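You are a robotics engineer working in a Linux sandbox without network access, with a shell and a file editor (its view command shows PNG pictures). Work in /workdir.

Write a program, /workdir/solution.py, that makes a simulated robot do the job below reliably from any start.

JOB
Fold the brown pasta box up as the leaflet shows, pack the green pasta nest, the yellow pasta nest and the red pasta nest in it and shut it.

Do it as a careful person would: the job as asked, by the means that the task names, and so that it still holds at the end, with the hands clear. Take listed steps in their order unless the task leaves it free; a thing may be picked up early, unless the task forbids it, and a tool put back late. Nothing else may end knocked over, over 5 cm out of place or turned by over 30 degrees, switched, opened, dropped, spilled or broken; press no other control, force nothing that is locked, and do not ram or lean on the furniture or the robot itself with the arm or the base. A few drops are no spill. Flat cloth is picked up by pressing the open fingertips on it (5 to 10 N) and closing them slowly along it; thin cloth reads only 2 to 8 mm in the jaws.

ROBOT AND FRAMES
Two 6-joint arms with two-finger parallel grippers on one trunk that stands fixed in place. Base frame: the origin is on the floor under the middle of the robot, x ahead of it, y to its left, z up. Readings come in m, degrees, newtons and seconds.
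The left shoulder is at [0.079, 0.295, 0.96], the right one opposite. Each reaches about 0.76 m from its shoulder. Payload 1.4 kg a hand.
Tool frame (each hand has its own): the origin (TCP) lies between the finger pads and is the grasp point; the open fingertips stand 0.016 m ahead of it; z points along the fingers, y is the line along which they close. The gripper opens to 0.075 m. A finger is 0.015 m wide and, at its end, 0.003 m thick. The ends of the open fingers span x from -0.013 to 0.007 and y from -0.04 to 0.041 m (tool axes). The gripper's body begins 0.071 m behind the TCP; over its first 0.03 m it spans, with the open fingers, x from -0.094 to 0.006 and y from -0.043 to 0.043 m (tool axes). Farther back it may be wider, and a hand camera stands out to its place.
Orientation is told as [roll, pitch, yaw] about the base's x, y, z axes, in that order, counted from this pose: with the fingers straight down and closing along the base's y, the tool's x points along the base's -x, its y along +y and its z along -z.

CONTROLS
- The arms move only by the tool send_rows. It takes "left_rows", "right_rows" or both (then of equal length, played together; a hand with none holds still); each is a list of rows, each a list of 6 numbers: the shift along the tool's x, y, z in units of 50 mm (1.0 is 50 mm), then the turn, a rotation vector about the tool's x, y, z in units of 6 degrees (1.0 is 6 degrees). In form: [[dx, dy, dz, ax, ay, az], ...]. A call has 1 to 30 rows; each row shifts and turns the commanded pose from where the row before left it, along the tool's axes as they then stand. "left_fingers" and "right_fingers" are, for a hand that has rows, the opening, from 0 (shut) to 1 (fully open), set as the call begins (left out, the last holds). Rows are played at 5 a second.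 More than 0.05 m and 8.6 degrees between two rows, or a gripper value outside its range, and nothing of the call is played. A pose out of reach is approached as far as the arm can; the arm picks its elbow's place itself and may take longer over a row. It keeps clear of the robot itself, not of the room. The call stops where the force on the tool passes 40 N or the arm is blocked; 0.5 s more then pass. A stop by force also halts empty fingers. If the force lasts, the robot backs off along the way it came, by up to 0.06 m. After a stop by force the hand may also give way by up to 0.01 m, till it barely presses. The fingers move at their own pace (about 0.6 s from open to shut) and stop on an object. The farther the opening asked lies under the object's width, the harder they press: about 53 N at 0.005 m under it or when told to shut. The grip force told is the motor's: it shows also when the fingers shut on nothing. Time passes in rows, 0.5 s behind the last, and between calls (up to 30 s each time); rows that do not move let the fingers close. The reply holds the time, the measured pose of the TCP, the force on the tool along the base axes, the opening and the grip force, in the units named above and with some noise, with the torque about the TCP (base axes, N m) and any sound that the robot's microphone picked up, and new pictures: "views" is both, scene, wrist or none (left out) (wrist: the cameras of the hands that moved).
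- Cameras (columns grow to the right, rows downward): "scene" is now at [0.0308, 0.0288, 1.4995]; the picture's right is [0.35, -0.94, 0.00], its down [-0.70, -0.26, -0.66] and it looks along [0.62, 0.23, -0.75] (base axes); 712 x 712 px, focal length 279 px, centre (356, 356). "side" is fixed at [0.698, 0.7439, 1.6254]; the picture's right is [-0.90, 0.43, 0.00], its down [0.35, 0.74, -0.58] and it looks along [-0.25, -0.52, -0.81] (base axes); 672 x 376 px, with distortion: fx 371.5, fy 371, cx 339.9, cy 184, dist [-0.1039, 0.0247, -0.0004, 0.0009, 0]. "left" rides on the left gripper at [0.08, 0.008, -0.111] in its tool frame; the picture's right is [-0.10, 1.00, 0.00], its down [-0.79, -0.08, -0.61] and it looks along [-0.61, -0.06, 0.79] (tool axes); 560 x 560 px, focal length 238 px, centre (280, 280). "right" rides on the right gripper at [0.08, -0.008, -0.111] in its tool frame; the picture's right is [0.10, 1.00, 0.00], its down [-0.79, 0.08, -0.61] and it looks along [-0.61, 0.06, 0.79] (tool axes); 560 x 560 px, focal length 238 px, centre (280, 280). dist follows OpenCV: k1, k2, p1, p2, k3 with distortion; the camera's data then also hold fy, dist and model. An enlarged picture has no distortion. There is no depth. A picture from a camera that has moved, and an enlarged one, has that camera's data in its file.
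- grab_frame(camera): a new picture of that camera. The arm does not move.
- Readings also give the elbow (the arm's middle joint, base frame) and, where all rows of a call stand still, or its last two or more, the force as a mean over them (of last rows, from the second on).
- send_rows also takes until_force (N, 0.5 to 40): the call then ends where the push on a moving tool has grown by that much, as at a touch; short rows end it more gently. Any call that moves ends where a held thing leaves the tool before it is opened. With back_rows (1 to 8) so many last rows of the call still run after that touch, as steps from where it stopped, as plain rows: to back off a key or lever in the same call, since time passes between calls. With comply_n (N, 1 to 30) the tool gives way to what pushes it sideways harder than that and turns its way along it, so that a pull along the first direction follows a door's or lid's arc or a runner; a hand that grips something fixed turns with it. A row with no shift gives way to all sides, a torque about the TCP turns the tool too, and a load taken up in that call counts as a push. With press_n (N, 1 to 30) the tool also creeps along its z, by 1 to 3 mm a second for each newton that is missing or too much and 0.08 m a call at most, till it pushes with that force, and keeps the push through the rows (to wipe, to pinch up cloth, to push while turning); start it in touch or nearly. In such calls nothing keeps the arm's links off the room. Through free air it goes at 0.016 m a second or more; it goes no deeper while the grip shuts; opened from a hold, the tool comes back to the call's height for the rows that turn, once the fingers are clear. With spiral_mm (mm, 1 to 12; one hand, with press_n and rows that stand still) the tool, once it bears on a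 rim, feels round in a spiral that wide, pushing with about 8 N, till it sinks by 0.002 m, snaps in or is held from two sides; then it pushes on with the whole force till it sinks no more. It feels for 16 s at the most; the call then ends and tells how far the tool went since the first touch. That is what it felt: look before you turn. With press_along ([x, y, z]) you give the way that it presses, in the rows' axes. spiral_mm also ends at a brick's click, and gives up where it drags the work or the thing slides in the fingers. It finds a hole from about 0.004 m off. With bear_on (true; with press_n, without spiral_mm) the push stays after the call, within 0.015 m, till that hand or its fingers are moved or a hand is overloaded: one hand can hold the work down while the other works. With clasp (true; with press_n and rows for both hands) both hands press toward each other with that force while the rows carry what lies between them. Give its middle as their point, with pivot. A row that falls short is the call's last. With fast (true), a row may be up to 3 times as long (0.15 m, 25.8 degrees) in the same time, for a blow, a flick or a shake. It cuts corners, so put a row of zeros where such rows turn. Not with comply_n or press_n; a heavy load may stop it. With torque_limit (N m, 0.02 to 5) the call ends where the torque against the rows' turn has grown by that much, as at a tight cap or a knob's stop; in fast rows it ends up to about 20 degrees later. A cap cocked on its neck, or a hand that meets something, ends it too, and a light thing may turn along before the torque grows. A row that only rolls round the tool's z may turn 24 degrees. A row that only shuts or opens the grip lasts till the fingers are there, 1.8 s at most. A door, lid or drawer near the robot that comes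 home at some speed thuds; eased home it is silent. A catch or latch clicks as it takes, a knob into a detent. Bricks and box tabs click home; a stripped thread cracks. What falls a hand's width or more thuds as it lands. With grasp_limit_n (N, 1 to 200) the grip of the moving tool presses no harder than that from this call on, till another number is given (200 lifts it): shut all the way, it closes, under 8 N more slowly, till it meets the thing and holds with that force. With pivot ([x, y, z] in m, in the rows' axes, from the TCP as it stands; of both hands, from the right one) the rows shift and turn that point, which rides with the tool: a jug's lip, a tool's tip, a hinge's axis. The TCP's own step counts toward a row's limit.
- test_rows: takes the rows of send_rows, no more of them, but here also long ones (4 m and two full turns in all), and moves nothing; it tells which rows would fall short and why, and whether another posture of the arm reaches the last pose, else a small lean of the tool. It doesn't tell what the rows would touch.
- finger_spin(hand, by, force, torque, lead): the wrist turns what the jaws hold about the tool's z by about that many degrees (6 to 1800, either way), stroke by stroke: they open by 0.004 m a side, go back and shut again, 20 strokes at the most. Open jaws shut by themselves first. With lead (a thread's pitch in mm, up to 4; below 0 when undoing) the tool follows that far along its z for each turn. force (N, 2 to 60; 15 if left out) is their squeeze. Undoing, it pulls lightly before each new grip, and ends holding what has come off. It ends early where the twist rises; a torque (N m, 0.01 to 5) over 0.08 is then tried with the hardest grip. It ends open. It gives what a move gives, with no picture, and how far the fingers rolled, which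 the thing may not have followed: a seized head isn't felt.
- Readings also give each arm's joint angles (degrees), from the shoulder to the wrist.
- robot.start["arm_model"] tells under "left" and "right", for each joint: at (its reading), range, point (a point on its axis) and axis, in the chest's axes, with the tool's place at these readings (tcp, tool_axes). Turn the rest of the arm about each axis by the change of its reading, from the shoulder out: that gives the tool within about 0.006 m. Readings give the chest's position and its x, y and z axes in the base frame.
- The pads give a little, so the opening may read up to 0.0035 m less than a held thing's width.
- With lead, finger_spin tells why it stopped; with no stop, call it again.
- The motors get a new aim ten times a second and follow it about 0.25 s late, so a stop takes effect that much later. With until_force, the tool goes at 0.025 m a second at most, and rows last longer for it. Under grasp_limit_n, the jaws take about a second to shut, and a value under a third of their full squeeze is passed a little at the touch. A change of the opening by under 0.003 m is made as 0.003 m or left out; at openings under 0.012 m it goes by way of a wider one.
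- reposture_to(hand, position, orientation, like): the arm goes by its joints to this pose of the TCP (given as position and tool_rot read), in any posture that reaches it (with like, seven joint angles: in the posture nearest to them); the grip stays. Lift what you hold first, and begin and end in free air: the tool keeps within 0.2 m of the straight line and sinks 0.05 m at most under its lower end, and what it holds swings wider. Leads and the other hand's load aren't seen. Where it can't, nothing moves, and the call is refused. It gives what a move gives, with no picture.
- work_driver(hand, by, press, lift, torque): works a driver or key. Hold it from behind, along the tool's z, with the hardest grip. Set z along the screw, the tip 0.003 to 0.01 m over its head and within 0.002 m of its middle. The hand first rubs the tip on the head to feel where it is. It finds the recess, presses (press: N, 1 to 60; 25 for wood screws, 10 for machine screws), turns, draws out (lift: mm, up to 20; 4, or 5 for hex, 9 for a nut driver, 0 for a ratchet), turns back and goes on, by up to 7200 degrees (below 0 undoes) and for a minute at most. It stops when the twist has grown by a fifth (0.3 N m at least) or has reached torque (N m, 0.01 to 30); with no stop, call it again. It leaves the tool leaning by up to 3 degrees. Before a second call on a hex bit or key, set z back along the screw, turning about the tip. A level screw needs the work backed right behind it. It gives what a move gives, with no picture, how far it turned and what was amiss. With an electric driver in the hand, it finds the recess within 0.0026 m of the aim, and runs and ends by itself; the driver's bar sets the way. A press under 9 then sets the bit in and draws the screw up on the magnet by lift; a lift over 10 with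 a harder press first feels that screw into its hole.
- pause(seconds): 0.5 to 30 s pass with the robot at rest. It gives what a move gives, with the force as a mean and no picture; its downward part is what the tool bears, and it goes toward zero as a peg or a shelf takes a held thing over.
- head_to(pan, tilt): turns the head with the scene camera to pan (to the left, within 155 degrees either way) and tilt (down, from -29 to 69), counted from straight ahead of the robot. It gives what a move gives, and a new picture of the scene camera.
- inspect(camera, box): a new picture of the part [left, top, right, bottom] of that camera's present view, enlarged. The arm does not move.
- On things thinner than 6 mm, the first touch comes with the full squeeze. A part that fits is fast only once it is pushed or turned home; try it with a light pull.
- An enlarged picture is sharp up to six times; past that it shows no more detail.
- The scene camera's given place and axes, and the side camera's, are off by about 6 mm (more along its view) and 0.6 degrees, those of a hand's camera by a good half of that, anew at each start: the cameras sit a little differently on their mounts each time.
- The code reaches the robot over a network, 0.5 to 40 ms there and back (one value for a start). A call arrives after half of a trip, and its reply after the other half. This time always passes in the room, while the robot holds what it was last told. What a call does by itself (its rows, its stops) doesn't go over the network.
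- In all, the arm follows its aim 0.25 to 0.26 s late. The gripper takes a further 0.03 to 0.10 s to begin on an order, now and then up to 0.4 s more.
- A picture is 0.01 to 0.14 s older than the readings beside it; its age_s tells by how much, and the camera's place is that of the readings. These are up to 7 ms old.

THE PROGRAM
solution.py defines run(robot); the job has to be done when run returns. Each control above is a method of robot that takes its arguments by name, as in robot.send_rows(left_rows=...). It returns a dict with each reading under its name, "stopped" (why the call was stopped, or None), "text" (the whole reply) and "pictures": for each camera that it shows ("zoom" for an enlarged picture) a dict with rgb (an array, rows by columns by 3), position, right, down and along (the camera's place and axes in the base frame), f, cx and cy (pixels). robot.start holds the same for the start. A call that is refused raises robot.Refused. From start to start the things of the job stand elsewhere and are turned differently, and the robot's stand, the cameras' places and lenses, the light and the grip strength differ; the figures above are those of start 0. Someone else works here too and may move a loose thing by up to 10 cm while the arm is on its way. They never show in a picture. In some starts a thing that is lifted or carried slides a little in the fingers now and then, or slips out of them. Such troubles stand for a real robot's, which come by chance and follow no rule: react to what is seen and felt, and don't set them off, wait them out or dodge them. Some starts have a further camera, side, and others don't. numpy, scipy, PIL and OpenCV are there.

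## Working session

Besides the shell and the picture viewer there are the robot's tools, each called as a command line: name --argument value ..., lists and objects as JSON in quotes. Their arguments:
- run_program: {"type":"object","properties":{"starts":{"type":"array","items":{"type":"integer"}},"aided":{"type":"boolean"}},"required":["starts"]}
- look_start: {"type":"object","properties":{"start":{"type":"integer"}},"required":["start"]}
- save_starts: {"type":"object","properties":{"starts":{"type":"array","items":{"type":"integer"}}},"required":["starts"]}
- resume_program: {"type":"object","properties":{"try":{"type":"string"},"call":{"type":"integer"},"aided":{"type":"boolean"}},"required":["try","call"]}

Start 0 reads:
t: 0.0
left_position: [0.335, 0.2085, 0.9629]
left_tool_rot: [-0.4, -0.1, -0.2]
left_contact_force: [0.6, 0.0, 0.7]
left_torque: [-0.01, -0.01, -0.01]
left_finger_gap: 0.0749
left_grip_force: 0.1
left_joint angles: [15.9, 13.0, 0.0, 93.9, 72.9, 89.6, 15.6]
left_elbow: [0.1361, 0.278, 1.2171]
right_position: [0.313, -0.1163, 0.9631]
right_tool_rot: [0.4, -0.1, 0.2]
right_contact_force: [-1.0, -0.2, -0.5]
right_torque: [0.03, 0.02, 0.02]
right_finger_gap: 0.0749
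right_grip_force: 0.0
right_joint angles: [31.6, 16.8, 0.0, 89.1, 73.9, 89.7, 31.4]
right_elbow: [0.142, -0.2501, 1.2131]
chest position: [-0.0002, 0.0001, 0.9599]
chest axes: [[1.0, 0.0, 0.0], [0.0, 1.0, 0.0], [0.0, 0.0, 1.0]]
head pan, tilt: [20.5, 48.7]
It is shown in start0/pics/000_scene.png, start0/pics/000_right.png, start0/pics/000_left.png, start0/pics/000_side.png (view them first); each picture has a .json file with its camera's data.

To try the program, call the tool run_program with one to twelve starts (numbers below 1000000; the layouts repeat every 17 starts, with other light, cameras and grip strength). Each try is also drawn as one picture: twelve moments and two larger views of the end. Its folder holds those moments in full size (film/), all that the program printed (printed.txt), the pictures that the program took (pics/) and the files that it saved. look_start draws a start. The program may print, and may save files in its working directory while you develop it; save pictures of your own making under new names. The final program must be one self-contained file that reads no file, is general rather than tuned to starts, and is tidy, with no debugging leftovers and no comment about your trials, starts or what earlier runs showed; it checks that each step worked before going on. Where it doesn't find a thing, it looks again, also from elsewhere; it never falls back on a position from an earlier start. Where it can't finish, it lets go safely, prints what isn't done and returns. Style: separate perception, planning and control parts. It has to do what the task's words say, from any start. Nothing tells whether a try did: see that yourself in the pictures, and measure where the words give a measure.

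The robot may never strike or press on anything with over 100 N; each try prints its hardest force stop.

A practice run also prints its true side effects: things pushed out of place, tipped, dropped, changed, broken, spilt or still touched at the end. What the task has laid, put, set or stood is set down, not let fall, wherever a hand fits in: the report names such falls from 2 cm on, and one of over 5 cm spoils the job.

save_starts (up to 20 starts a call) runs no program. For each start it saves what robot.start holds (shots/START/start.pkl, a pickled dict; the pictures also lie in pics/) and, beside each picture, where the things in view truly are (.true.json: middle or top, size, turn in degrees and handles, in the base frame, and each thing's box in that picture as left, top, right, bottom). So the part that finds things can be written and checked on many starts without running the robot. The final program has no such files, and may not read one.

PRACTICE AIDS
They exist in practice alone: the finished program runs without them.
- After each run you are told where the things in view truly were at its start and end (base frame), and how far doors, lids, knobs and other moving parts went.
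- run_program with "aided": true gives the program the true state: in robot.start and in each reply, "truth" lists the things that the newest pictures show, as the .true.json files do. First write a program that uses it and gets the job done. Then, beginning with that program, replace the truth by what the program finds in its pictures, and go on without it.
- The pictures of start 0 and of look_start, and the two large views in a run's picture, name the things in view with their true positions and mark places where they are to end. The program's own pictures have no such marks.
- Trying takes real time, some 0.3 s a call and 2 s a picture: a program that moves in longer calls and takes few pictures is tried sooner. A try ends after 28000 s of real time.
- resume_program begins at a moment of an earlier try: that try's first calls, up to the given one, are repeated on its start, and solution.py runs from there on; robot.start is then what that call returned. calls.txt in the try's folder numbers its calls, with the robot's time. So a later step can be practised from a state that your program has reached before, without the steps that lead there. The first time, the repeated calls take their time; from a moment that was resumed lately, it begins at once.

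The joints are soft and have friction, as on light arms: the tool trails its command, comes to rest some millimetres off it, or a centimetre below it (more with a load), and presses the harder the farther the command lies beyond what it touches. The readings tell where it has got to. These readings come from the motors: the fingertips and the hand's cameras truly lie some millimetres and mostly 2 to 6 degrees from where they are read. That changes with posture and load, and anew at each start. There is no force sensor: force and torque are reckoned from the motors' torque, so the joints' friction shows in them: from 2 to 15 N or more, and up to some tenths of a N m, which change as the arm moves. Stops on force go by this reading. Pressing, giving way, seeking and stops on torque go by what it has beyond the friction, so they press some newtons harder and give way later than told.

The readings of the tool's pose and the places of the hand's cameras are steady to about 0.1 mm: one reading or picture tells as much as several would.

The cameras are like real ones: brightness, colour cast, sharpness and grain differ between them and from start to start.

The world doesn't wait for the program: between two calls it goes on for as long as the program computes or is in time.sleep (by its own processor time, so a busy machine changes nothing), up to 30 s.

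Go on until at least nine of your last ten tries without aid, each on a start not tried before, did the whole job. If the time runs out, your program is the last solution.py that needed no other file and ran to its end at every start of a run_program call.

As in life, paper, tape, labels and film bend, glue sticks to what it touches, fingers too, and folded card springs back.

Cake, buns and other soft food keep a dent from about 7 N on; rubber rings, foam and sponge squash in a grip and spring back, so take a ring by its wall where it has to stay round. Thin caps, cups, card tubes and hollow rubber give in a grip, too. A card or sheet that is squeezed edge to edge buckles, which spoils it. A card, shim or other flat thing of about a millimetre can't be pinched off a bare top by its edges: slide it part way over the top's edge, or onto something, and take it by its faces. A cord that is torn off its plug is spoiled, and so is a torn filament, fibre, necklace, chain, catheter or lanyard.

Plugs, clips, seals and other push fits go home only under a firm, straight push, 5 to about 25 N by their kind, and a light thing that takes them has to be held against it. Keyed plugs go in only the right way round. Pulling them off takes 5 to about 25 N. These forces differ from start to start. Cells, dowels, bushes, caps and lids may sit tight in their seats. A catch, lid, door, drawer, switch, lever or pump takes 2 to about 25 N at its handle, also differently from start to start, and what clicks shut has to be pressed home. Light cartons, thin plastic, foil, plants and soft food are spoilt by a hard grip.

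```bash
cd /workdir; ls -laR . | head -50; for f in start0/pics/*.json; do echo $f; cat $f; echo; done; nproc; free -g; python3 --version
```

```text
.:
total 16
drwxr-xr-x  4 agent agent 4096 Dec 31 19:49 .
drwxr-xr-x 22 root  root  4096 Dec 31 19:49 ..
drwxr-xr-x  2 agent agent 4096 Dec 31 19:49 pics
drwxr-xr-x  3 agent agent 4096 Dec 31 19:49 start0

./pics:
total 8
drwxr-xr-x 2 agent agent 4096 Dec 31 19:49 .
drwxr-xr-x 4 agent agent 4096 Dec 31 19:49 ..

./start0:
total 12
drwxr-xr-x 3 agent agent 4096 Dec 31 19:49 .
drwxr-xr-x 4 agent agent 4096 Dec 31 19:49 ..
drwxr-xr-x 2 agent agent 4096 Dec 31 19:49 pics

./start0/pics:
total 2136
drwxr-xr-x 2 agent agent   4096 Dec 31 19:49 .
drwxr-xr-x 3 agent agent   4096 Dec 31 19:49 ..
-rw-r--r-- 1 agent agent    199 Jan  1  1970 000_left.json
-rw-r--r-- 1 agent agent 467387 Jan  1  1970 000_left.png
-rw-r--r-- 1 agent agent    199 Jan  1  1970 000_right.json
-rw-r--r-- 1 agent agent 498217 Jan  1  1970 000_right.png
-rw-r--r-- 1 agent agent    198 Jan  1  1970 000_scene.json
-rw-r--r-- 1 agent agent 826806 Jan  1  1970 000_scene.png
-rw-r--r-- 1 agent agent    276 Jan  1  1970 000_side.json
-rw-r--r-- 1 agent agent 360838 Jan  1  1970 000_side.png
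start0/pics/000_left.json
{"position": [0.2556, 0.2176, 1.0747], "right": [0.1009, 0.9948, -0.007], "down": [0.7863, -0.0754, 0.6133], "along": [0.6096, -0.0674, -0.7899], "f": 238.4, "cx": 280.0, "cy": 280.0, "age_s": 0.096}
start0/pics/000_right.json
{"position": [0.2317, -0.1246, 1.0743], "right": [-0.1012, 0.9949, 0.0072], "down": [0.7858, 0.0755, 0.6138], "along": [0.6101, 0.0678, -0.7894], "f": 238.4, "cx": 280.0, "cy": 280.0, "age_s": 0.092}
start0/pics/000_scene.json
{"position": [0.0308, 0.0288, 1.4995], "right": [0.3506, -0.9365, 0.0], "down": [-0.7031, -0.2632, -0.6605], "along": [0.6186, 0.2316, -0.7508], "f": 278.9, "cx": 356.0, "cy": 356.0, "age_s": 0.082}
start0/pics/000_side.json
{"position": [0.698, 0.7439, 1.6254], "right": [-0.9026, 0.4304, 0.0], "down": [0.3507, 0.7354, -0.5798], "along": [-0.2496, -0.5233, -0.8148], "f": 371.5, "cx": 339.9, "cy": 184.0, "fy": 371.0, "dist": [-0.1039, 0.0247, -0.0004, 0.0009, 0], "model": "radial", "age_s": 0.094}
2
               total        used        free      shared  buff/cache   available
Mem:               3           0           3           0           0           3
Swap:              0           0           0
Python 3.13.15
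```

View /workdir/start0/pics/000_scene.png

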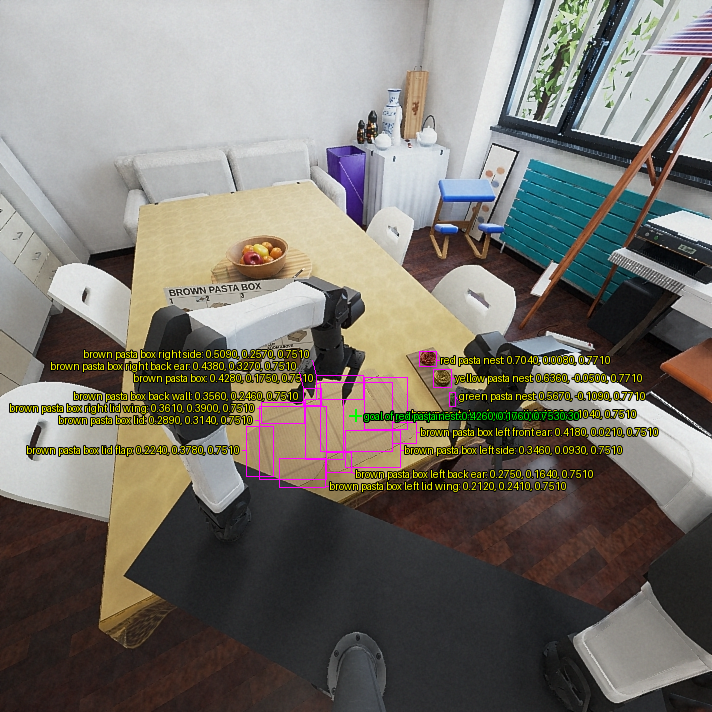

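View /workdir/start0/pics/000_right.png

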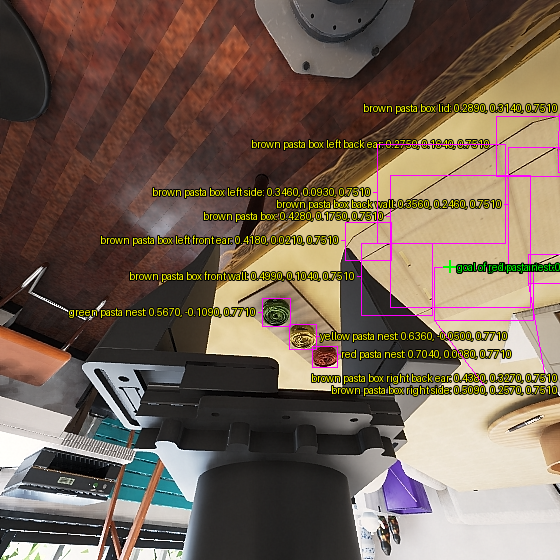

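View /workdir/start0/pics/000_left.png

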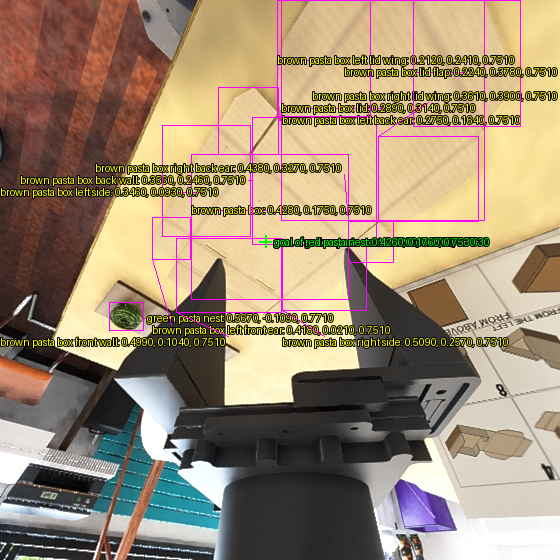

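View /workdir/start0/pics/000_side.png

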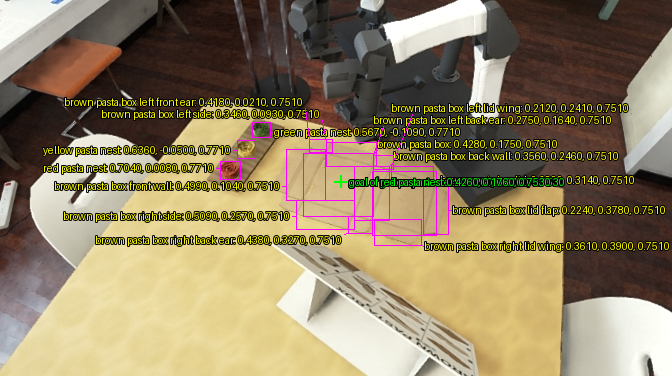

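save_starts --starts '[0,1,2,3,4,5,6,7,8,9,10,11,12,13,14,15,16]'

```text
shots/0: start.pkl, pics/000_scene.true.json, pics/000_right.true.json, pics/000_left.true.json, pics/000_side.true.json
shots/1: start.pkl, pics/000_scene.true.json, pics/000_right.true.json, pics/000_left.true.json, pics/000_side.true.json
shots/2: start.pkl, pics/000_scene.true.json, pics/000_right.true.json, pics/000_left.true.json, pics/000_side.true.json
shots/3: start.pkl, pics/000_scene.true.json, pics/000_right.true.json, pics/000_left.true.json, pics/000_side.true.json
shots/4: start.pkl, pics/000_scene.true.json, pics/000_right.true.json, pics/000_left.true.json, pics/000_side.true.json
shots/5: start.pkl, pics/000_scene.true.json, pics/000_right.true.json, pics/000_left.true.json, pics/000_side.true.json
shots/6: start.pkl, pics/000_scene.true.json, pics/000_right.true.json, pics/000_left.true.json, pics/000_side.true.json
shots/7: start.pkl, pics/000_scene.true.json, pics/000_right.true.json, pics/000_left.true.json, pics/000_side.true.json
shots/8: start.pkl, pics/000_scene.true.json, pics/000_right.true.json, pics/000_left.true.json, pics/000_side.true.json
shots/9: start.pkl, pics/000_scene.true.json, pics/000_right.true.json, pics/000_left.true.json, pics/000_side.true.json
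shots/10: start.pkl, pics/000_scene.true.json, pics/000_right.true.json, pics/000_left.true.json, pics/000_side.true.json
shots/11: start.pkl, pics/000_scene.true.json, pics/000_right.true.json, pics/000_left.true.json, pics/000_side.true.json
shots/12: start.pkl, pics/000_scene.true.json, pics/000_right.true.json, pics/000_left.true.json, pics/000_side.true.json
shots/13: start.pkl, pics/000_scene.true.json, pics/000_right.true.json, pics/000_left.true.json, pics/000_side.true.json
shots/14: start.pkl, pics/000_scene.true.json, pics/000_right.true.json, pics/000_left.true.json, pics/000_side.true.json
shots/15: start.pkl, pics/000_scene.true.json, pics/000_right.true.json, pics/000_left.true.json, pics/000_side.true.json
shots/16: start.pkl, pics/000_scene.true.json, pics/000_right.true.json, pics/000_left.true.json, pics/000_side.true.json
```

```bash
cd /workdir; ls shots/0 shots/0/pics; cat shots/0/pics/000_scene.true.json; python3 -c "
import pickle
s=pickle.load(open('shots/0/start.pkl','rb'))
for k,v in s.items():
    if k=='pictures':
        for c,p in v.items(): print(c,{a:(b if a!='rgb' else b.shape) for a,b in p.items()})
    else: print(k,':',v)
"
```

```text
shots/0:
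pics
start.pkl

shots/0/pics:
000_left.json
000_left.png
000_left.true.json
000_right.json
000_right.png
000_right.true.json
000_scene.json
000_scene.png
000_scene.true.json
000_side.json
000_side.png
000_side.true.json
{"time_s": 0.0, "things": [{"name": "brown pasta box", "centre": [0.428, 0.175, 0.751], "size": [0.183, 0.153, 0.003], "yaw": 45.0, "tilt": 0, "foot_top_z": [0.75, 0.753], "box": [320, 382, 392, 451]}, {"name": "green pasta nest", "centre": [0.567, -0.109, 0.771], "size": [0.054, 0.054, 0.024], "yaw": -49.0, "tilt": 0, "foot_top_z": [0.759, 0.783], "box": [449, 392, 455, 406]}, {"name": "brown pasta box inside", "top": [0.426, 0.176, 0.753], "size": [0.156, 0.116], "yaw": 45.0}, {"name": "yellow pasta nest", "centre": [0.636, -0.05, 0.771], "size": [0.054, 0.054, 0.024], "yaw": 1.0, "tilt": 0, "foot_top_z": [0.759, 0.783], "box": [433, 369, 451, 387]}, {"name": "red pasta nest", "centre": [0.704, 0.008, 0.771], "size": [0.054, 0.054, 0.024], "yaw": 51.0, "tilt": 0, "foot_top_z": [0.759, 0.783], "box": [419, 351, 436, 366]}, {"name": "brown pasta box back wall", "centre": [0.356, 0.246, 0.751], "moves": "turns", "axis": [0.71, 0.71, 0.0], "pivot": [0.373, 0.229, 0.751], "now": -0.0, "shut_open": [90.0, 0.0], "box": [305, 399, 343, 459]}, {"name": "brown pasta box left back ear", "centre": [0.275, 0.164, 0.751], "handles": [[0.267, 0.185, 0.751]], "moves": "turns", "axis": [0.71, 0.71, 0.0], "pivot": [0.294, 0.144, 0.751], "now": 0.0, "shut_open": [90.0, 0.0], "box": [326, 452, 351, 472]}, {"name": "brown pasta box left side", "centre": [0.346, 0.093, 0.751], "moves": "turns", "axis": [-0.71, 0.71, 0.0], "pivot": [0.363, 0.11, 0.751], "now": 0.0, "shut_open": [90.0, 0.0], "box": [345, 430, 400, 467]}, {"name": "brown pasta box lid", "centre": [0.289, 0.314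, 0.751], "moves": "turns", "axis": [0.71, 0.71, 0.0], "pivot": [0.339, 0.263, 0.751], "now": 0.0, "shut_open": [90.0, 0.0], "box": [259, 406, 326, 479]}, {"name": "brown pasta box left lid wing", "centre": [0.212, 0.241, 0.751], "handles": [[0.195, 0.239, 0.751]], "moves": "turns", "axis": [-0.71, 0.71, 0.0], "pivot": [0.227, 0.252, 0.751], "now": 0.0, "shut_open": [90.0, 0.0], "box": [279, 458, 325, 487]}, {"name": "brown pasta box right back ear", "centre": [0.438, 0.327, 0.751], "handles": [[0.421, 0.339, 0.751]], "moves": "turns", "axis": [0.71, 0.71, 0.0], "pivot": [0.458, 0.309, 0.751], "now": 0.0, "shut_open": [90.0, 0.0], "box": [303, 388, 321, 405]}, {"name": "brown pasta box left front ear", "centre": [0.418, 0.021, 0.751], "handles": [[0.441, 0.012, 0.751]], "moves": "turns", "axis": [-0.71, -0.71, 0.0], "pivot": [0.397, 0.041, 0.751], "now": -0.0, "shut_open": [90.0, 0.0], "box": [392, 422, 416, 443]}, {"name": "brown pasta box right side", "centre": [0.509, 0.257, 0.751], "moves": "turns", "axis": [0.71, -0.71, 0.0], "pivot": [0.492, 0.24, 0.751], "now": 0.0, "shut_open": [90.0, 0.0], "box": [316, 375, 363, 399]}, {"name": "brown pasta box right lid wing", "centre": [0.361, 0.39, 0.751], "handles": [[0.363, 0.408, 0.751]], "moves": "turns", "axis": [0.71, -0.71, 0.0], "pivot": [0.35, 0.375, 0.751], "now": 0.0, "shut_open": [90.0, 0.0], "box": [261, 402, 304, 423]}, {"name": "brown pasta box front wall", "centre": [0.499, 0.104, 0.751], "moves": "turns", "axis": [-0.71, -0.71, 0.0], "pivot": [0.482, 0.121, 0.751], "now": -0.0, "shut_open": [90.0, 0.0], "box": [364, 377, 407, 429]}, {"name": "brown pasta box lid flap", "centre": [0.224, 0.378, 0.751], "handles": [[0.216, 0.387, 0.751]], "moves": "turns", "axis": [0.71, 0.71, 0.0], "pivot": [0.238, 0.364, 0.751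], "now": 0.0, "shut_open": [90.0, 0.0], "box": [246, 426, 273, 476]}]}stopped : None
text : t: 0.0
left_position: [0.335, 0.2085, 0.9629]
left_tool_rot: [-0.4, -0.1, -0.2]
left_contact_force: [0.6, 0.0, 0.7]
left_torque: [-0.01, -0.01, -0.01]
left_finger_gap: 0.0749
left_grip_force: 0.1
left_joint angles: [15.9, 13.0, 0.0, 93.9, 72.9, 89.6, 15.6]
left_elbow: [0.1361, 0.278, 1.2171]
right_position: [0.313, -0.1163, 0.9631]
right_tool_rot: [0.4, -0.1, 0.2]
right_contact_force: [-1.0, -0.2, -0.5]
right_torque: [0.03, 0.02, 0.02]
right_finger_gap: 0.0749
right_grip_force: 0.0
right_joint angles: [31.6, 16.8, 0.0, 89.1, 73.9, 89.7, 31.4]
right_elbow: [0.142, -0.2501, 1.2131]
chest position: [-0.0002, 0.0001, 0.9599]
chest axes: [[1.0, 0.0, 0.0], [0.0, 1.0, 0.0], [0.0, 0.0, 1.0]]
head pan, tilt: [20.5, 48.7]
t : 0.0
left_position : [0.335, 0.2085, 0.9629]
left_tool_rot : [-0.4, -0.1, -0.2]
left_contact_force : [0.6, 0.0, 0.7]
left_torque : [-0.01, -0.01, -0.01]
left_finger_gap : 0.0749
left_grip_force : 0.1
left_joint angles : [15.9, 13.0, 0.0, 93.9, 72.9, 89.6, 15.6]
left_elbow : [0.1361, 0.278, 1.2171]
right_position : [0.313, -0.1163, 0.9631]
right_tool_rot : [0.4, -0.1, 0.2]
right_contact_force : [-1.0, -0.2, -0.5]
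right_torque : [0.03, 0.02, 0.02]
right_finger_gap : 0.0749
right_grip_force : 0.0
right_joint angles : [31.6, 16.8, 0.0, 89.1, 73.9, 89.7, 31.4]
right_elbow : [0.142, -0.2501, 1.2131]
chest position : [-0.0002, 0.0001, 0.9599]
chest axes : [[1.0, 0.0, 0.0], [0.0, 1.0, 0.0], [0.0, 0.0, 1.0]]
head pan, tilt : [20.5, 48.7]
scene {'position': array([0.0308, 0.0288, 1.4995]), 'right': array([ 0.3506, -0.9365,  0.    ]), 'down': array([-0.7031, -0.2632, -0.6605]), 'along': array([ 0.6186,  0.2316, -0.7508]), 'f': 278.9, 'cx': 356.0, 'cy': 356.0, 'age_s': 0.082, 'rgb': (712, 712, 3)}
right {'position': array([ 0.2317, -0.1246,  1.0743]), 'right': array([-0.1012,  0.9949,  0.0072]), 'down': array([0.7858, 0.0755, 0.6138]), 'along': array([ 0.6101,  0.0678, -0.7894]), 'f': 238.4, 'cx': 280.0, 'cy': 280.0, 'age_s': 0.092, 'rgb': (560, 560, 3)}
left {'position': array([0.2556, 0.2176, 1.0747]), 'right': array([ 0.1009,  0.9948, -0.007 ]), 'down': array([ 0.7863, -0.0754,  0.6133]), 'along': array([ 0.6096, -0.0674, -0.7899]), 'f': 238.4, 'cx': 280.0, 'cy': 280.0, 'age_s': 0.096, 'rgb': (560, 560, 3)}
side {'position': array([0.698 , 0.7439, 1.6254]), 'right': array([-0.9026,  0.4304,  0.    ]), 'down': array([ 0.3507,  0.7354, -0.5798]), 'along': array([-0.2496, -0.5233, -0.8148]), 'f': 371.5, 'cx': 339.9, 'cy': 184.0, 'fy': 371.0, 'dist': array([-0.1039,  0.0247, -0.0004,  0.0009,  0.    ]), 'model': 'radial', 'age_s': 0.094, 'rgb': (376, 672, 3)}
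arm_model : {'left': {'at': [15.87, 13.0, 0.0, 93.95, 72.88, 89.61, 15.65], 'range': [[-148.0, 173.0], [-88.0, 118.0], [0.0, 0.0], [2.0, 175.0], [-88.0, 88.0], [2.0, 178.0], [-118.0, 118.0]], 'point': [[0.06, 0.3, -0.0409], [0.0792, 0.2945, 0.0], [0.0792, 0.2945, 0.0], [0.1363, 0.2783, 0.2572], [0.3786, 0.2094, 0.2432], [0.4168, 0.1985, 0.1693], [0.3788, 0.2091, 0.1339]], 'axis': [[0.0, 0.0, -1.0], [0.2735, 0.9619, 0.0], [0.0, 0.0, 0.0], [0.2735, 0.9619, 0.0], [0.2735, 0.9619, 0.0], [0.9619, -0.2735, 0.003], [-0.001, 0.0074, 1.0]], 'slides': [False, False, False, False, False, False, False], 'tcp': [0.335, 0.2083, 0.0029], 'tool_axes': [[-1.0, 0.004, -0.0011], [0.004, 1.0, -0.0074], [0.001, -0.0074, -1.0]]}, 'right': {'at': [31.59, 16.75, 0.0, 89.11, 73.85, 89.7, 31.4], 'range': [[-148.0, 173.0], [-88.0, 118.0], [0.0, 0.0], [2.0, 175.0], [-88.0, 88.0], [2.0, 178.0], [-118.0, 118.0]], 'point': [[0.06, -0.3, -0.0409], [0.077, -0.2895, 0.0], [0.077, -0.2895, 0.0], [0.1419, -0.2496, 0.2528], [0.3566, -0.1176, 0.2435], [0.3906, -0.0967, 0.1697], [0.357, -0.1172, 0.1342]], 'axis': [[0.0, 0.0, 1.0], [-0.5238, 0.8518, 0.0], [0.0, 0.0, 0.0], [-0.5238, 0.8518, 0.0], [-0.5238, 0.8518, 0.0], [-0.8518, -0.5238, -0.005], [0.0015, 0.0072, -1.0]], 'slides': [False, False, False, False, False, False, False], 'tcp': [0.3132, -0.1164, 0.0032], 'tool_axes': [[-1.0, -0.0033, -0.0015], [-0.0034, 1.0, 0.0072], [0.0015, 0.0072, -1.0]]}}
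```

```bash
cd /workdir; python3 -c "
import pickle,json,numpy as np
from PIL import Image
ims=[]
for i in range(17):
    s=pickle.load(open(f'shots/{i}/start.pkl','rb'))
    print(i, list(s['pictures']), s['left_position'], s['right_position'], s['head pan, tilt'], s['chest position'], s['pictures']['scene']['position'], s['pictures']['scene']['f'],s['pictures']['left']['f'])
    th={}
    for c in s['pictures']:
        for t in json.load(open(f'shots/{i}/pics/000_{c}.true.json'))['things']: th[t['name']]=t
    for n,t in th.items():
        if 'moves' not in t: print('    ',n,t.get('centre',t.get('top')),t['size'],t['yaw'])
    ims.append(s['pictures']['scene']['rgb'])
for k in range(0,17,6):
    g=np.zeros((712*2,712*3,3),np.uint8)
    for j,im in enumerate(ims[k:k+6]):
        g[(j//3)*712:(j//3+1)*712,(j%3)*712:(j%3+1)*712]=im
    Image.fromarray(g).save(f'/tmp/m{k}.png')
"
```

```text
0 ['scene', 'right', 'left', 'side'] [0.335, 0.2085, 0.9629] [0.313, -0.1163, 0.9631] [20.5, 48.7] [-0.0002, 0.0001, 0.9599] [0.0308 0.0288 1.4995] 278.9 238.4
     brown pasta box [0.428, 0.175, 0.751] [0.183, 0.153, 0.003] 45.0
     green pasta nest [0.567, -0.109, 0.771] [0.054, 0.054, 0.024] -49.0
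     brown pasta box inside [0.426, 0.176, 0.753] [0.156, 0.116] 45.0
     yellow pasta nest [0.636, -0.05, 0.771] [0.054, 0.054, 0.024] 1.0
     red pasta nest [0.704, 0.008, 0.771] [0.054, 0.054, 0.024] 51.0
1 ['scene', 'right', 'left', 'side'] [0.3118, 0.1198, 0.963] [0.3168, -0.1074, 0.9629] [4.3, 59.6] [0.0, -0.0001, 0.96] [0.0239 0.0053 1.485 ] 356.1 238.4
     brown pasta box [0.357, 0.104, 0.751] [0.183, 0.153, 0.003] 45.0
     green pasta nest [0.549, -0.174, 0.771] [0.054, 0.054, 0.024] -36.0
     brown pasta box inside [0.356, 0.106, 0.753] [0.156, 0.116] 45.0
     yellow pasta nest [0.602, -0.101, 0.771] [0.054, 0.054, 0.024] 14.0
     red pasta nest [0.655, -0.029, 0.771] [0.054, 0.054, 0.024] 64.0
2 ['scene', 'right', 'left', 'side'] [0.2892, 0.1658, 1.0175] [0.2702, -0.4519, 0.9628] [-2.5, 59.4] [0.0, -0.0, 0.9598] [ 0.0242 -0.0031  1.4853] 314.4 238.4
     brown pasta box [0.322, 0.14, 0.751] [0.183, 0.153, 0.003] 45.0
     green pasta nest [0.501, -0.154, 0.771] [0.054, 0.054, 0.024] -46.0
     brown pasta box inside [0.32, 0.141, 0.753] [0.156, 0.116] 45.0
     yellow pasta nest [0.566, -0.092, 0.771] [0.054, 0.054, 0.024] 4.0
     red pasta nest [0.631, -0.03, 0.771] [0.054, 0.054, 0.024] 54.0
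3 ['scene', 'right', 'left', 'side'] [0.35, 0.1824, 0.9626] [0.3085, -0.1243, 1.0065] [2.9, 60.5] [0.0001, -0.0001, 0.9599] [0.023  0.0035 1.4839] 325.7 238.4
     brown pasta box [0.476, 0.171, 0.751] [0.183, 0.153, 0.003] 0.0
     green pasta nest [0.352, -0.139, 0.771] [0.054, 0.054, 0.024] -95.0
     brown pasta box inside [0.476, 0.173, 0.753] [0.156, 0.116] 0.0
     yellow pasta nest [0.442, -0.148, 0.771] [0.054, 0.054, 0.024] -45.0
     red pasta nest [0.531, -0.156, 0.771] [0.054, 0.054, 0.024] 5.0
     pasta board [0.442, -0.148, 0.754] [0.11, 0.28, 0.009] -95.0
4 ['scene', 'right', 'left', 'side'] [0.254, 0.0988, 1.0183] [0.266, -0.4535, 0.9616] [8.6, 67.9] [-0.0001, -0.0001, 0.9599] [0.0126 0.0089 1.4756] 299.3 238.4
     brown pasta box [0.476, 0.171, 0.751] [0.183, 0.153, 0.003] 0.0
     green pasta nest [0.359, -0.146, 0.771] [0.054, 0.054, 0.024] -85.0
     brown pasta box inside [0.476, 0.173, 0.753] [0.156, 0.116] 0.0
     yellow pasta nest [0.448, -0.137, 0.771] [0.054, 0.054, 0.024] -35.0
     red pasta nest [0.538, -0.129, 0.771] [0.054, 0.054, 0.024] 15.0
     pasta board [0.448, -0.137, 0.754] [0.11, 0.28, 0.009] -85.0
5 ['scene', 'right', 'left', 'side'] [0.3479, 0.189, 0.9629] [0.2597, -0.4599, 1.0128] [-8.7, 53.7] [-0.0, -0.0, 0.96] [ 0.03   -0.0116  1.4926] 345.7 238.4
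     brown pasta box [0.357, 0.104, 0.751] [0.183, 0.153, 0.003] 45.0
     green pasta nest [0.534, -0.176, 0.771] [0.054, 0.054, 0.024] -39.0
     brown pasta box inside [0.356, 0.106, 0.753] [0.156, 0.116] 45.0
     yellow pasta nest [0.591, -0.106, 0.771] [0.054, 0.054, 0.024] 11.0
     red pasta nest [0.648, -0.037, 0.771] [0.054, 0.054, 0.024] 61.0
6 ['scene', 'right', 'left', 'side'] [0.3177, 0.1065, 0.9628] [0.3547, -0.1746, 0.9629] [-1.9, 56.5] [0.0, 0.0001, 0.96] [ 0.0276 -0.0024  1.4888] 302.1 238.4
     brown pasta box [0.428, 0.104, 0.751] [0.183, 0.153, 0.003] 45.0
     green pasta nest [0.577, -0.204, 0.771] [0.054, 0.054, 0.024] -48.0
     brown pasta box inside [0.426, 0.105, 0.753] [0.156, 0.116] 45.0
     yellow pasta nest [0.644, -0.143, 0.771] [0.054, 0.054, 0.024] 2.0
     red pasta nest [0.711, -0.083, 0.771] [0.054, 0.054, 0.024] 52.0
7 ['scene', 'right', 'left', 'side'] [0.3007, 0.1458, 0.9628] [0.3032, -0.1395, 0.963] [-0.4, 55.9] [-0.0001, -0.0, 0.9601] [ 2.8500e-02 -6.0000e-04  1.4896e+00] 347.5 238.4
     brown pasta box [0.463, 0.14, 0.751] [0.183, 0.153, 0.003] 45.0
     green pasta nest [0.604, -0.176, 0.771] [0.054, 0.054, 0.024] -36.0
     brown pasta box inside [0.462, 0.141, 0.753] [0.156, 0.116] 45.0
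     yellow pasta nest [0.657, -0.103, 0.771] [0.054, 0.054, 0.024] 14.0
     red pasta nest [0.711, -0.031, 0.771] [0.054, 0.054, 0.024] 64.0
8 ['scene', 'right', 'left', 'side'] [0.3189, 0.1037, 0.9628] [0.3324, -0.216, 0.9862] [-7.4, 57.3] [-0.0001, -0.0001, 0.9601] [ 0.0262 -0.0094  1.4879] 314.4 238.4
     brown pasta box [0.428, 0.034, 0.751] [0.183, 0.153, 0.003] 45.0
     green pasta nest [0.547, -0.277, 0.771] [0.054, 0.054, 0.024] -42.0
     brown pasta box inside [0.426, 0.035, 0.753] [0.156, 0.116] 45.0
     yellow pasta nest [0.607, -0.21, 0.771] [0.054, 0.054, 0.024] 8.0
     red pasta nest [0.668, -0.144, 0.771] [0.054, 0.054, 0.024] 58.0
9 ['scene', 'right', 'left', 'side'] [0.2651, 0.0601, 0.9632] [0.3695, -0.2529, 0.9628] [-4.7, 59.1] [-0.0, 0.0001, 0.9599] [ 0.0245 -0.0058  1.4856] 331.4 238.4
     brown pasta box [0.392, 0.069, 0.751] [0.183, 0.153, 0.003] 45.0
     green pasta nest [0.655, -0.325, 0.771] [0.054, 0.054, 0.024] 47.0
     brown pasta box inside [0.391, 0.07, 0.753] [0.156, 0.116] 45.0
     yellow pasta nest [0.589, -0.264, 0.771] [0.054, 0.054, 0.024] 97.0
     red pasta nest [0.523, -0.202, 0.771] [0.054, 0.054, 0.024] 147.0
     pasta board [0.589, -0.264, 0.754] [0.11, 0.28, 0.009] 47.0
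10 ['scene', 'right', 'left', 'side'] [0.3172, 0.1082, 0.9627] [0.3295, -0.2192, 0.9625] [-1.8, 55.4] [-0.0, -0.0001, 0.96] [ 0.029  -0.0024  1.4903] 369.2 238.4
     brown pasta box [0.463, 0.069, 0.751] [0.183, 0.153, 0.003] 45.0
     green pasta nest [0.593, -0.255, 0.771] [0.054, 0.054, 0.024] -46.0
     brown pasta box inside [0.462, 0.07, 0.753] [0.156, 0.116] 45.0
     yellow pasta nest [0.658, -0.192, 0.771] [0.054, 0.054, 0.024] 4.0
     red pasta nest [0.723, -0.129, 0.771] [0.054, 0.054, 0.024] 54.0
11 ['scene', 'right', 'left', 'side'] [0.3441, 0.1935, 0.9629] [0.2634, -0.4593, 0.9619] [1.9, 52.4] [0.0002, 0.0, 0.96] [0.0322 0.0025 1.4942] 360.4 238.4
     brown pasta box [0.476, 0.171, 0.751] [0.183, 0.153, 0.003] 0.0
     green pasta nest [0.417, -0.15, 0.771] [0.054, 0.054, 0.024] -93.0
     brown pasta box inside [0.476, 0.173, 0.753] [0.156, 0.116] 0.0
     yellow pasta nest [0.507, -0.155, 0.771] [0.054, 0.054, 0.024] -43.0
     red pasta nest [0.597, -0.161, 0.771] [0.054, 0.054, 0.024] 7.0
12 ['scene', 'right', 'left', 'side'] [0.3208, 0.0939, 0.9631] [0.2539, -0.4692, 0.9616] [-6.2, 60.8] [-0.0, 0.0, 0.9602] [ 0.0222 -0.0074  1.4836] 306.6 238.4
     brown pasta box [0.357, 0.104, 0.751] [0.183, 0.153, 0.003] 45.0
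     green pasta nest [0.514, -0.208, 0.771] [0.054, 0.054, 0.024] -42.0
     brown pasta box inside [0.356, 0.106, 0.753] [0.156, 0.116] 45.0
     yellow pasta nest [0.574, -0.141, 0.771] [0.054, 0.054, 0.024] 8.0
     red pasta nest [0.634, -0.074, 0.771] [0.054, 0.054, 0.024] 58.0
13 ['scene', 'right', 'left', 'side'] [0.281, 0.1778, 0.9959] [0.2864, -0.4178, 0.9604] [14.2, 65.6] [0.0, -0.0001, 0.9599] [0.0145 0.0153 1.4781] 284.1 238.4
     brown pasta box [0.392, 0.21, 0.751] [0.183, 0.153, 0.003] 45.0
     green pasta nest [0.574, -0.07, 0.771] [0.054, 0.054, 0.024] -44.0
     brown pasta box inside [0.391, 0.212, 0.753] [0.156, 0.116] 45.0
     yellow pasta nest [0.636, -0.005, 0.771] [0.054, 0.054, 0.024] 6.0
     red pasta nest [0.698, 0.06, 0.771] [0.054, 0.054, 0.024] 56.0
14 ['scene', 'right', 'left', 'side'] [0.2977, 0.1532, 1.0264] [0.2814, -0.4282, 0.9606] [-0.5, 57.2] [-0.0001, 0.0001, 0.9602] [ 2.6900e-02 -6.0000e-04  1.4879e+00] 280.8 238.4
     brown pasta box [0.286, 0.175, 0.751] [0.183, 0.153, 0.003] 45.0
     green pasta nest [0.429, -0.101, 0.771] [0.054, 0.054, 0.024] -59.0
     brown pasta box inside [0.285, 0.176, 0.753] [0.156, 0.116] 45.0
     yellow pasta nest [0.506, -0.055, 0.771] [0.054, 0.054, 0.024] -9.0
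     red pasta nest [0.583, -0.008, 0.771] [0.054, 0.054, 0.024] 41.0
15 ['scene', 'right', 'left', 'side'] [0.3132, 0.1155, 0.9628] [0.2679, -0.4525, 0.9813] [4.3, 58.2] [0.0001, 0.0001, 0.96] [0.0255 0.0054 1.4866] 319.9 238.4
     brown pasta box [0.476, 0.171, 0.751] [0.183, 0.153, 0.003] 0.0
     green pasta nest [0.41, -0.125, 0.771] [0.054, 0.054, 0.024] -90.0
     brown pasta box inside [0.476, 0.173, 0.753] [0.156, 0.116] 0.0
     yellow pasta nest [0.5, -0.125, 0.771] [0.054, 0.054, 0.024] -40.0
     red pasta nest [0.59, -0.125, 0.771] [0.054, 0.054, 0.024] 10.0
16 ['scene', 'right', 'left', 'side'] [0.3069, 0.13, 1.0013] [0.2763, -0.442, 0.9617] [1.9, 56.9] [-0.0001, -0.0001, 0.9599] [0.0273 0.0024 1.4884] 274.1 238.4
     brown pasta box [0.428, 0.175, 0.751] [0.183, 0.153, 0.003] 45.0
     green pasta nest [0.596, -0.133, 0.771] [0.054, 0.054, 0.024] -42.0
     brown pasta box inside [0.426, 0.176, 0.753] [0.156, 0.116] 45.0
     yellow pasta nest [0.657, -0.066, 0.771] [0.054, 0.054, 0.024] 8.0
     red pasta nest [0.717, 0.001, 0.771] [0.054, 0.054, 0.024] 58.0
```

View /tmp/m0.png

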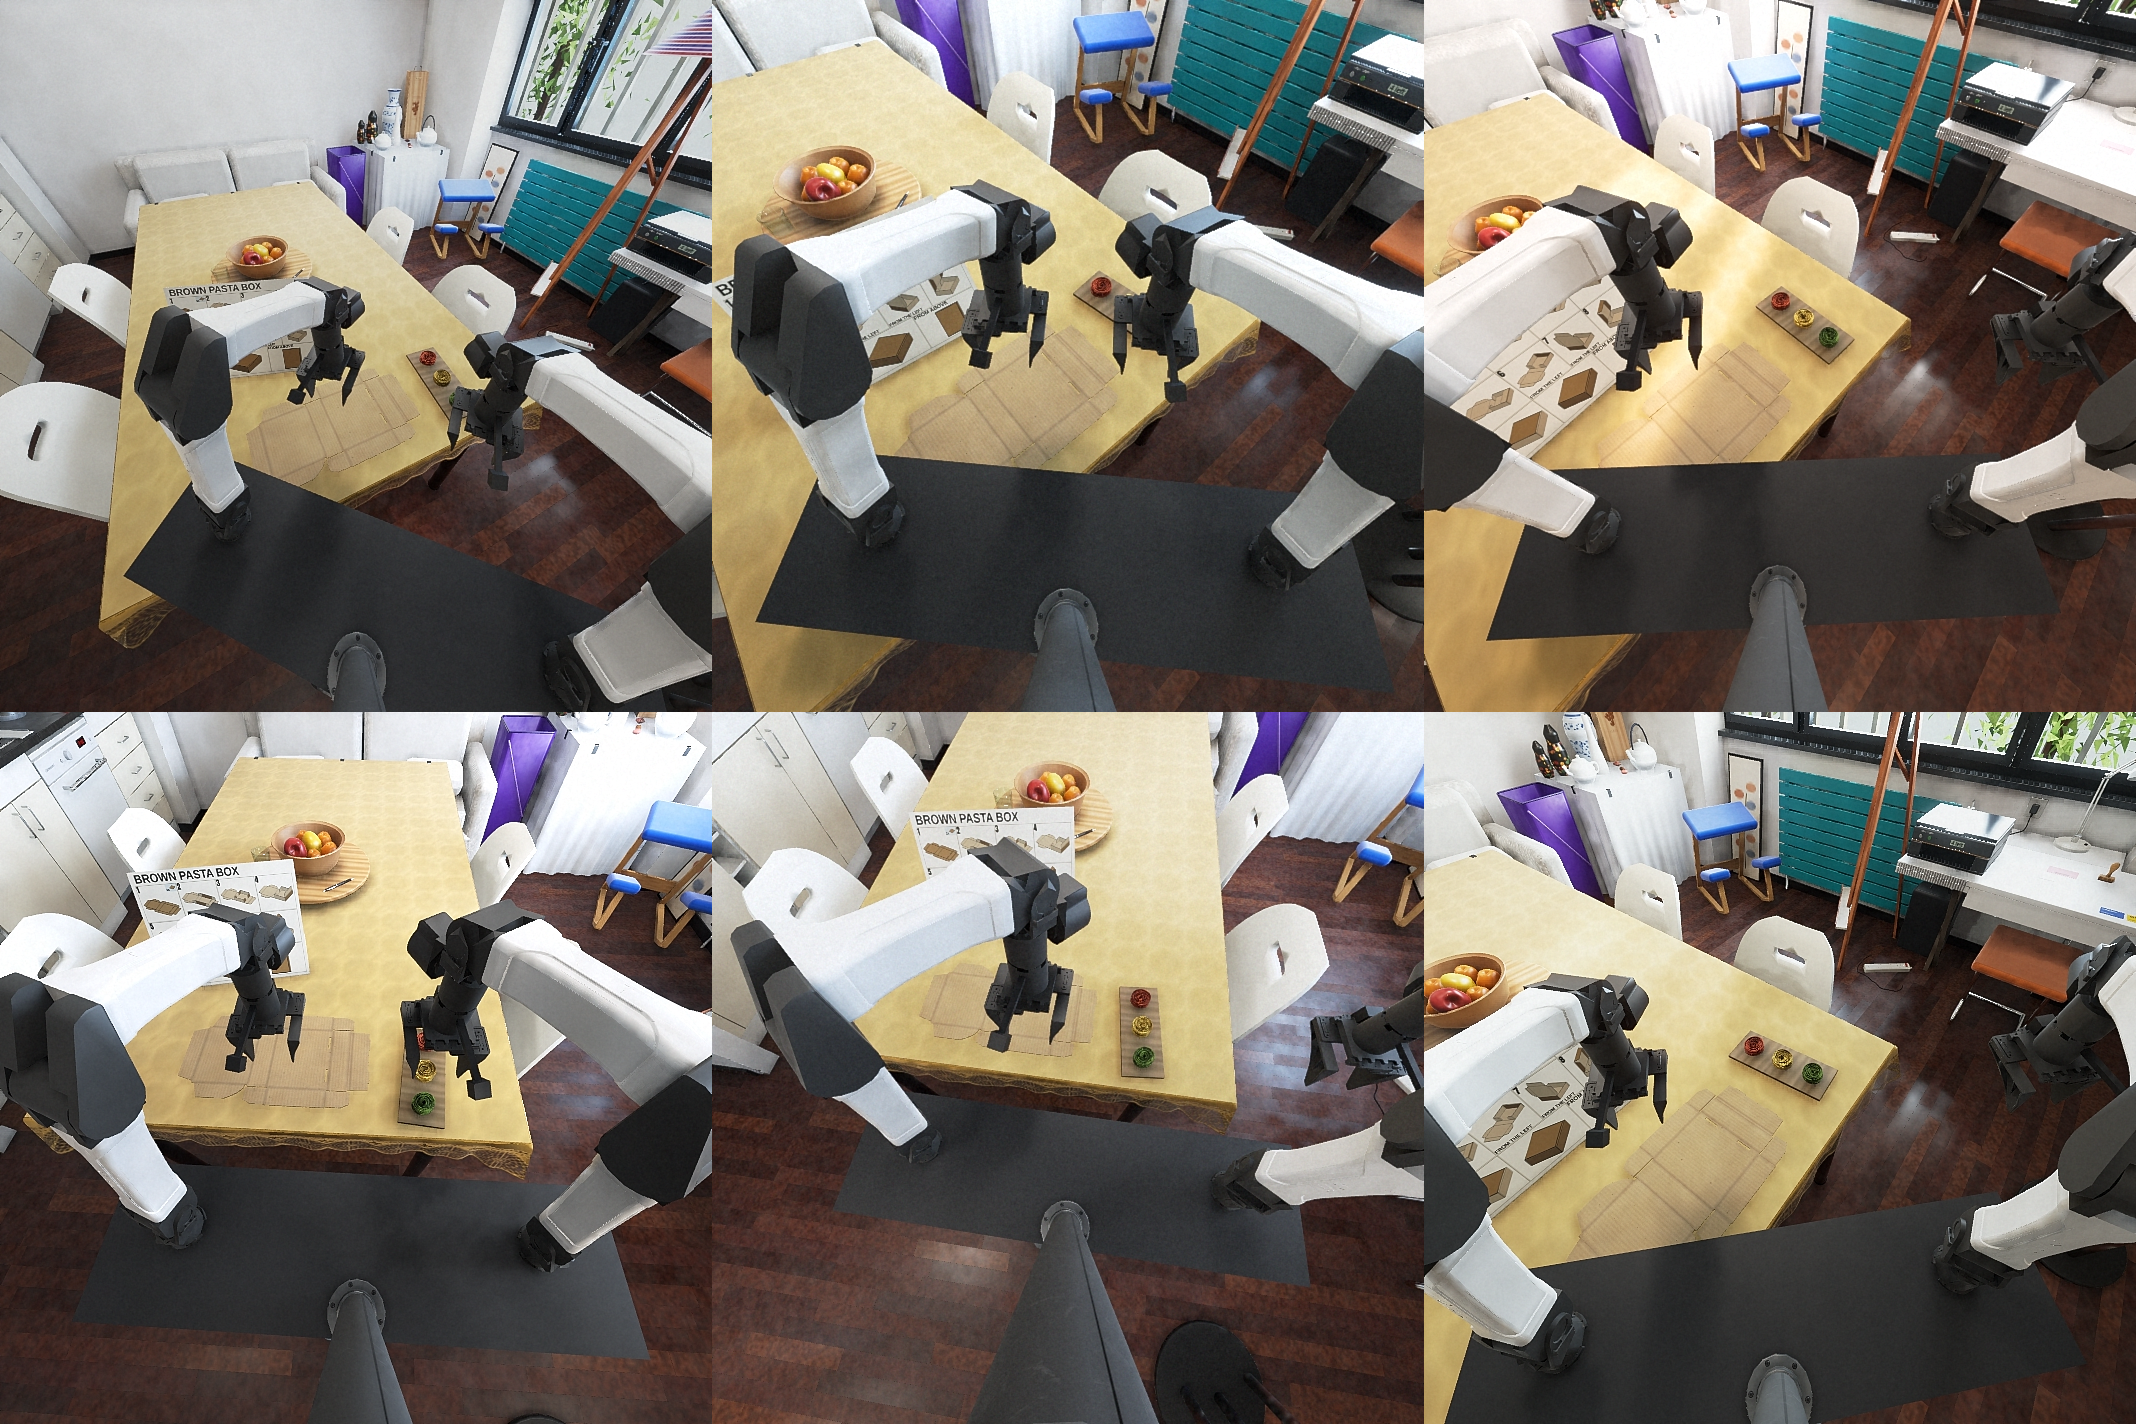

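```bash
cd /workdir; cat > solution.py <<'EOF'
import numpy as np, pickle
from PIL import Image
def run(robot):
    s=robot.start
    print([k for k in s])
    print(dir(robot))
    # left arm aside
    r=robot.send_rows(left_rows=[[0.25,0.9,-0.2,0,0,0]]*9, right_rows=[[0.1,-0.8,-0.1,0,0,0]]*9, views='scene')
    print(r['text'])
    r=robot.head_to(pan=20,tilt=45)
    p=r['pictures']['scene']
    def px(X):
        d=np.array(X)-p['position']; return p['cx']+p['f']*d@p['right']/(d@p['along']), p['cy']+p['f']*d@p['down']/(d@p['along'])
    u,v=px([0.85,0.42,0.9])
    print(u,v)
    r=robot.inspect(camera='scene',box=[int(u-110),int(v-110),int(u+110),int(v+110)])
    print(r['text'], {k:(v if k!='rgb' else v.shape) for k,v in r['pictures']['zoom'].items()})
    for du in (-45,45):
      for dv in (-45,45):
        r=robot.inspect(camera='scene',box=[int(u+du-55),int(v+dv-55),int(u+du+55),int(v+dv+55)])
    r=robot.head_to(pan=24,tilt=57)
    p=r['pictures']['scene']
    u,v=px([0.476,0.24,0.75])
    r=robot.inspect(camera='scene',box=[int(u-110),int(v-110),int(u+110),int(v+110)])
    for du in (-45,45):
        r=robot.inspect(camera='scene',box=[int(u+du-60),int(v-60),int(u+du+60),int(v+60)])
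    print(r.get('truth'))
EOF
```

```text
(no output)
```

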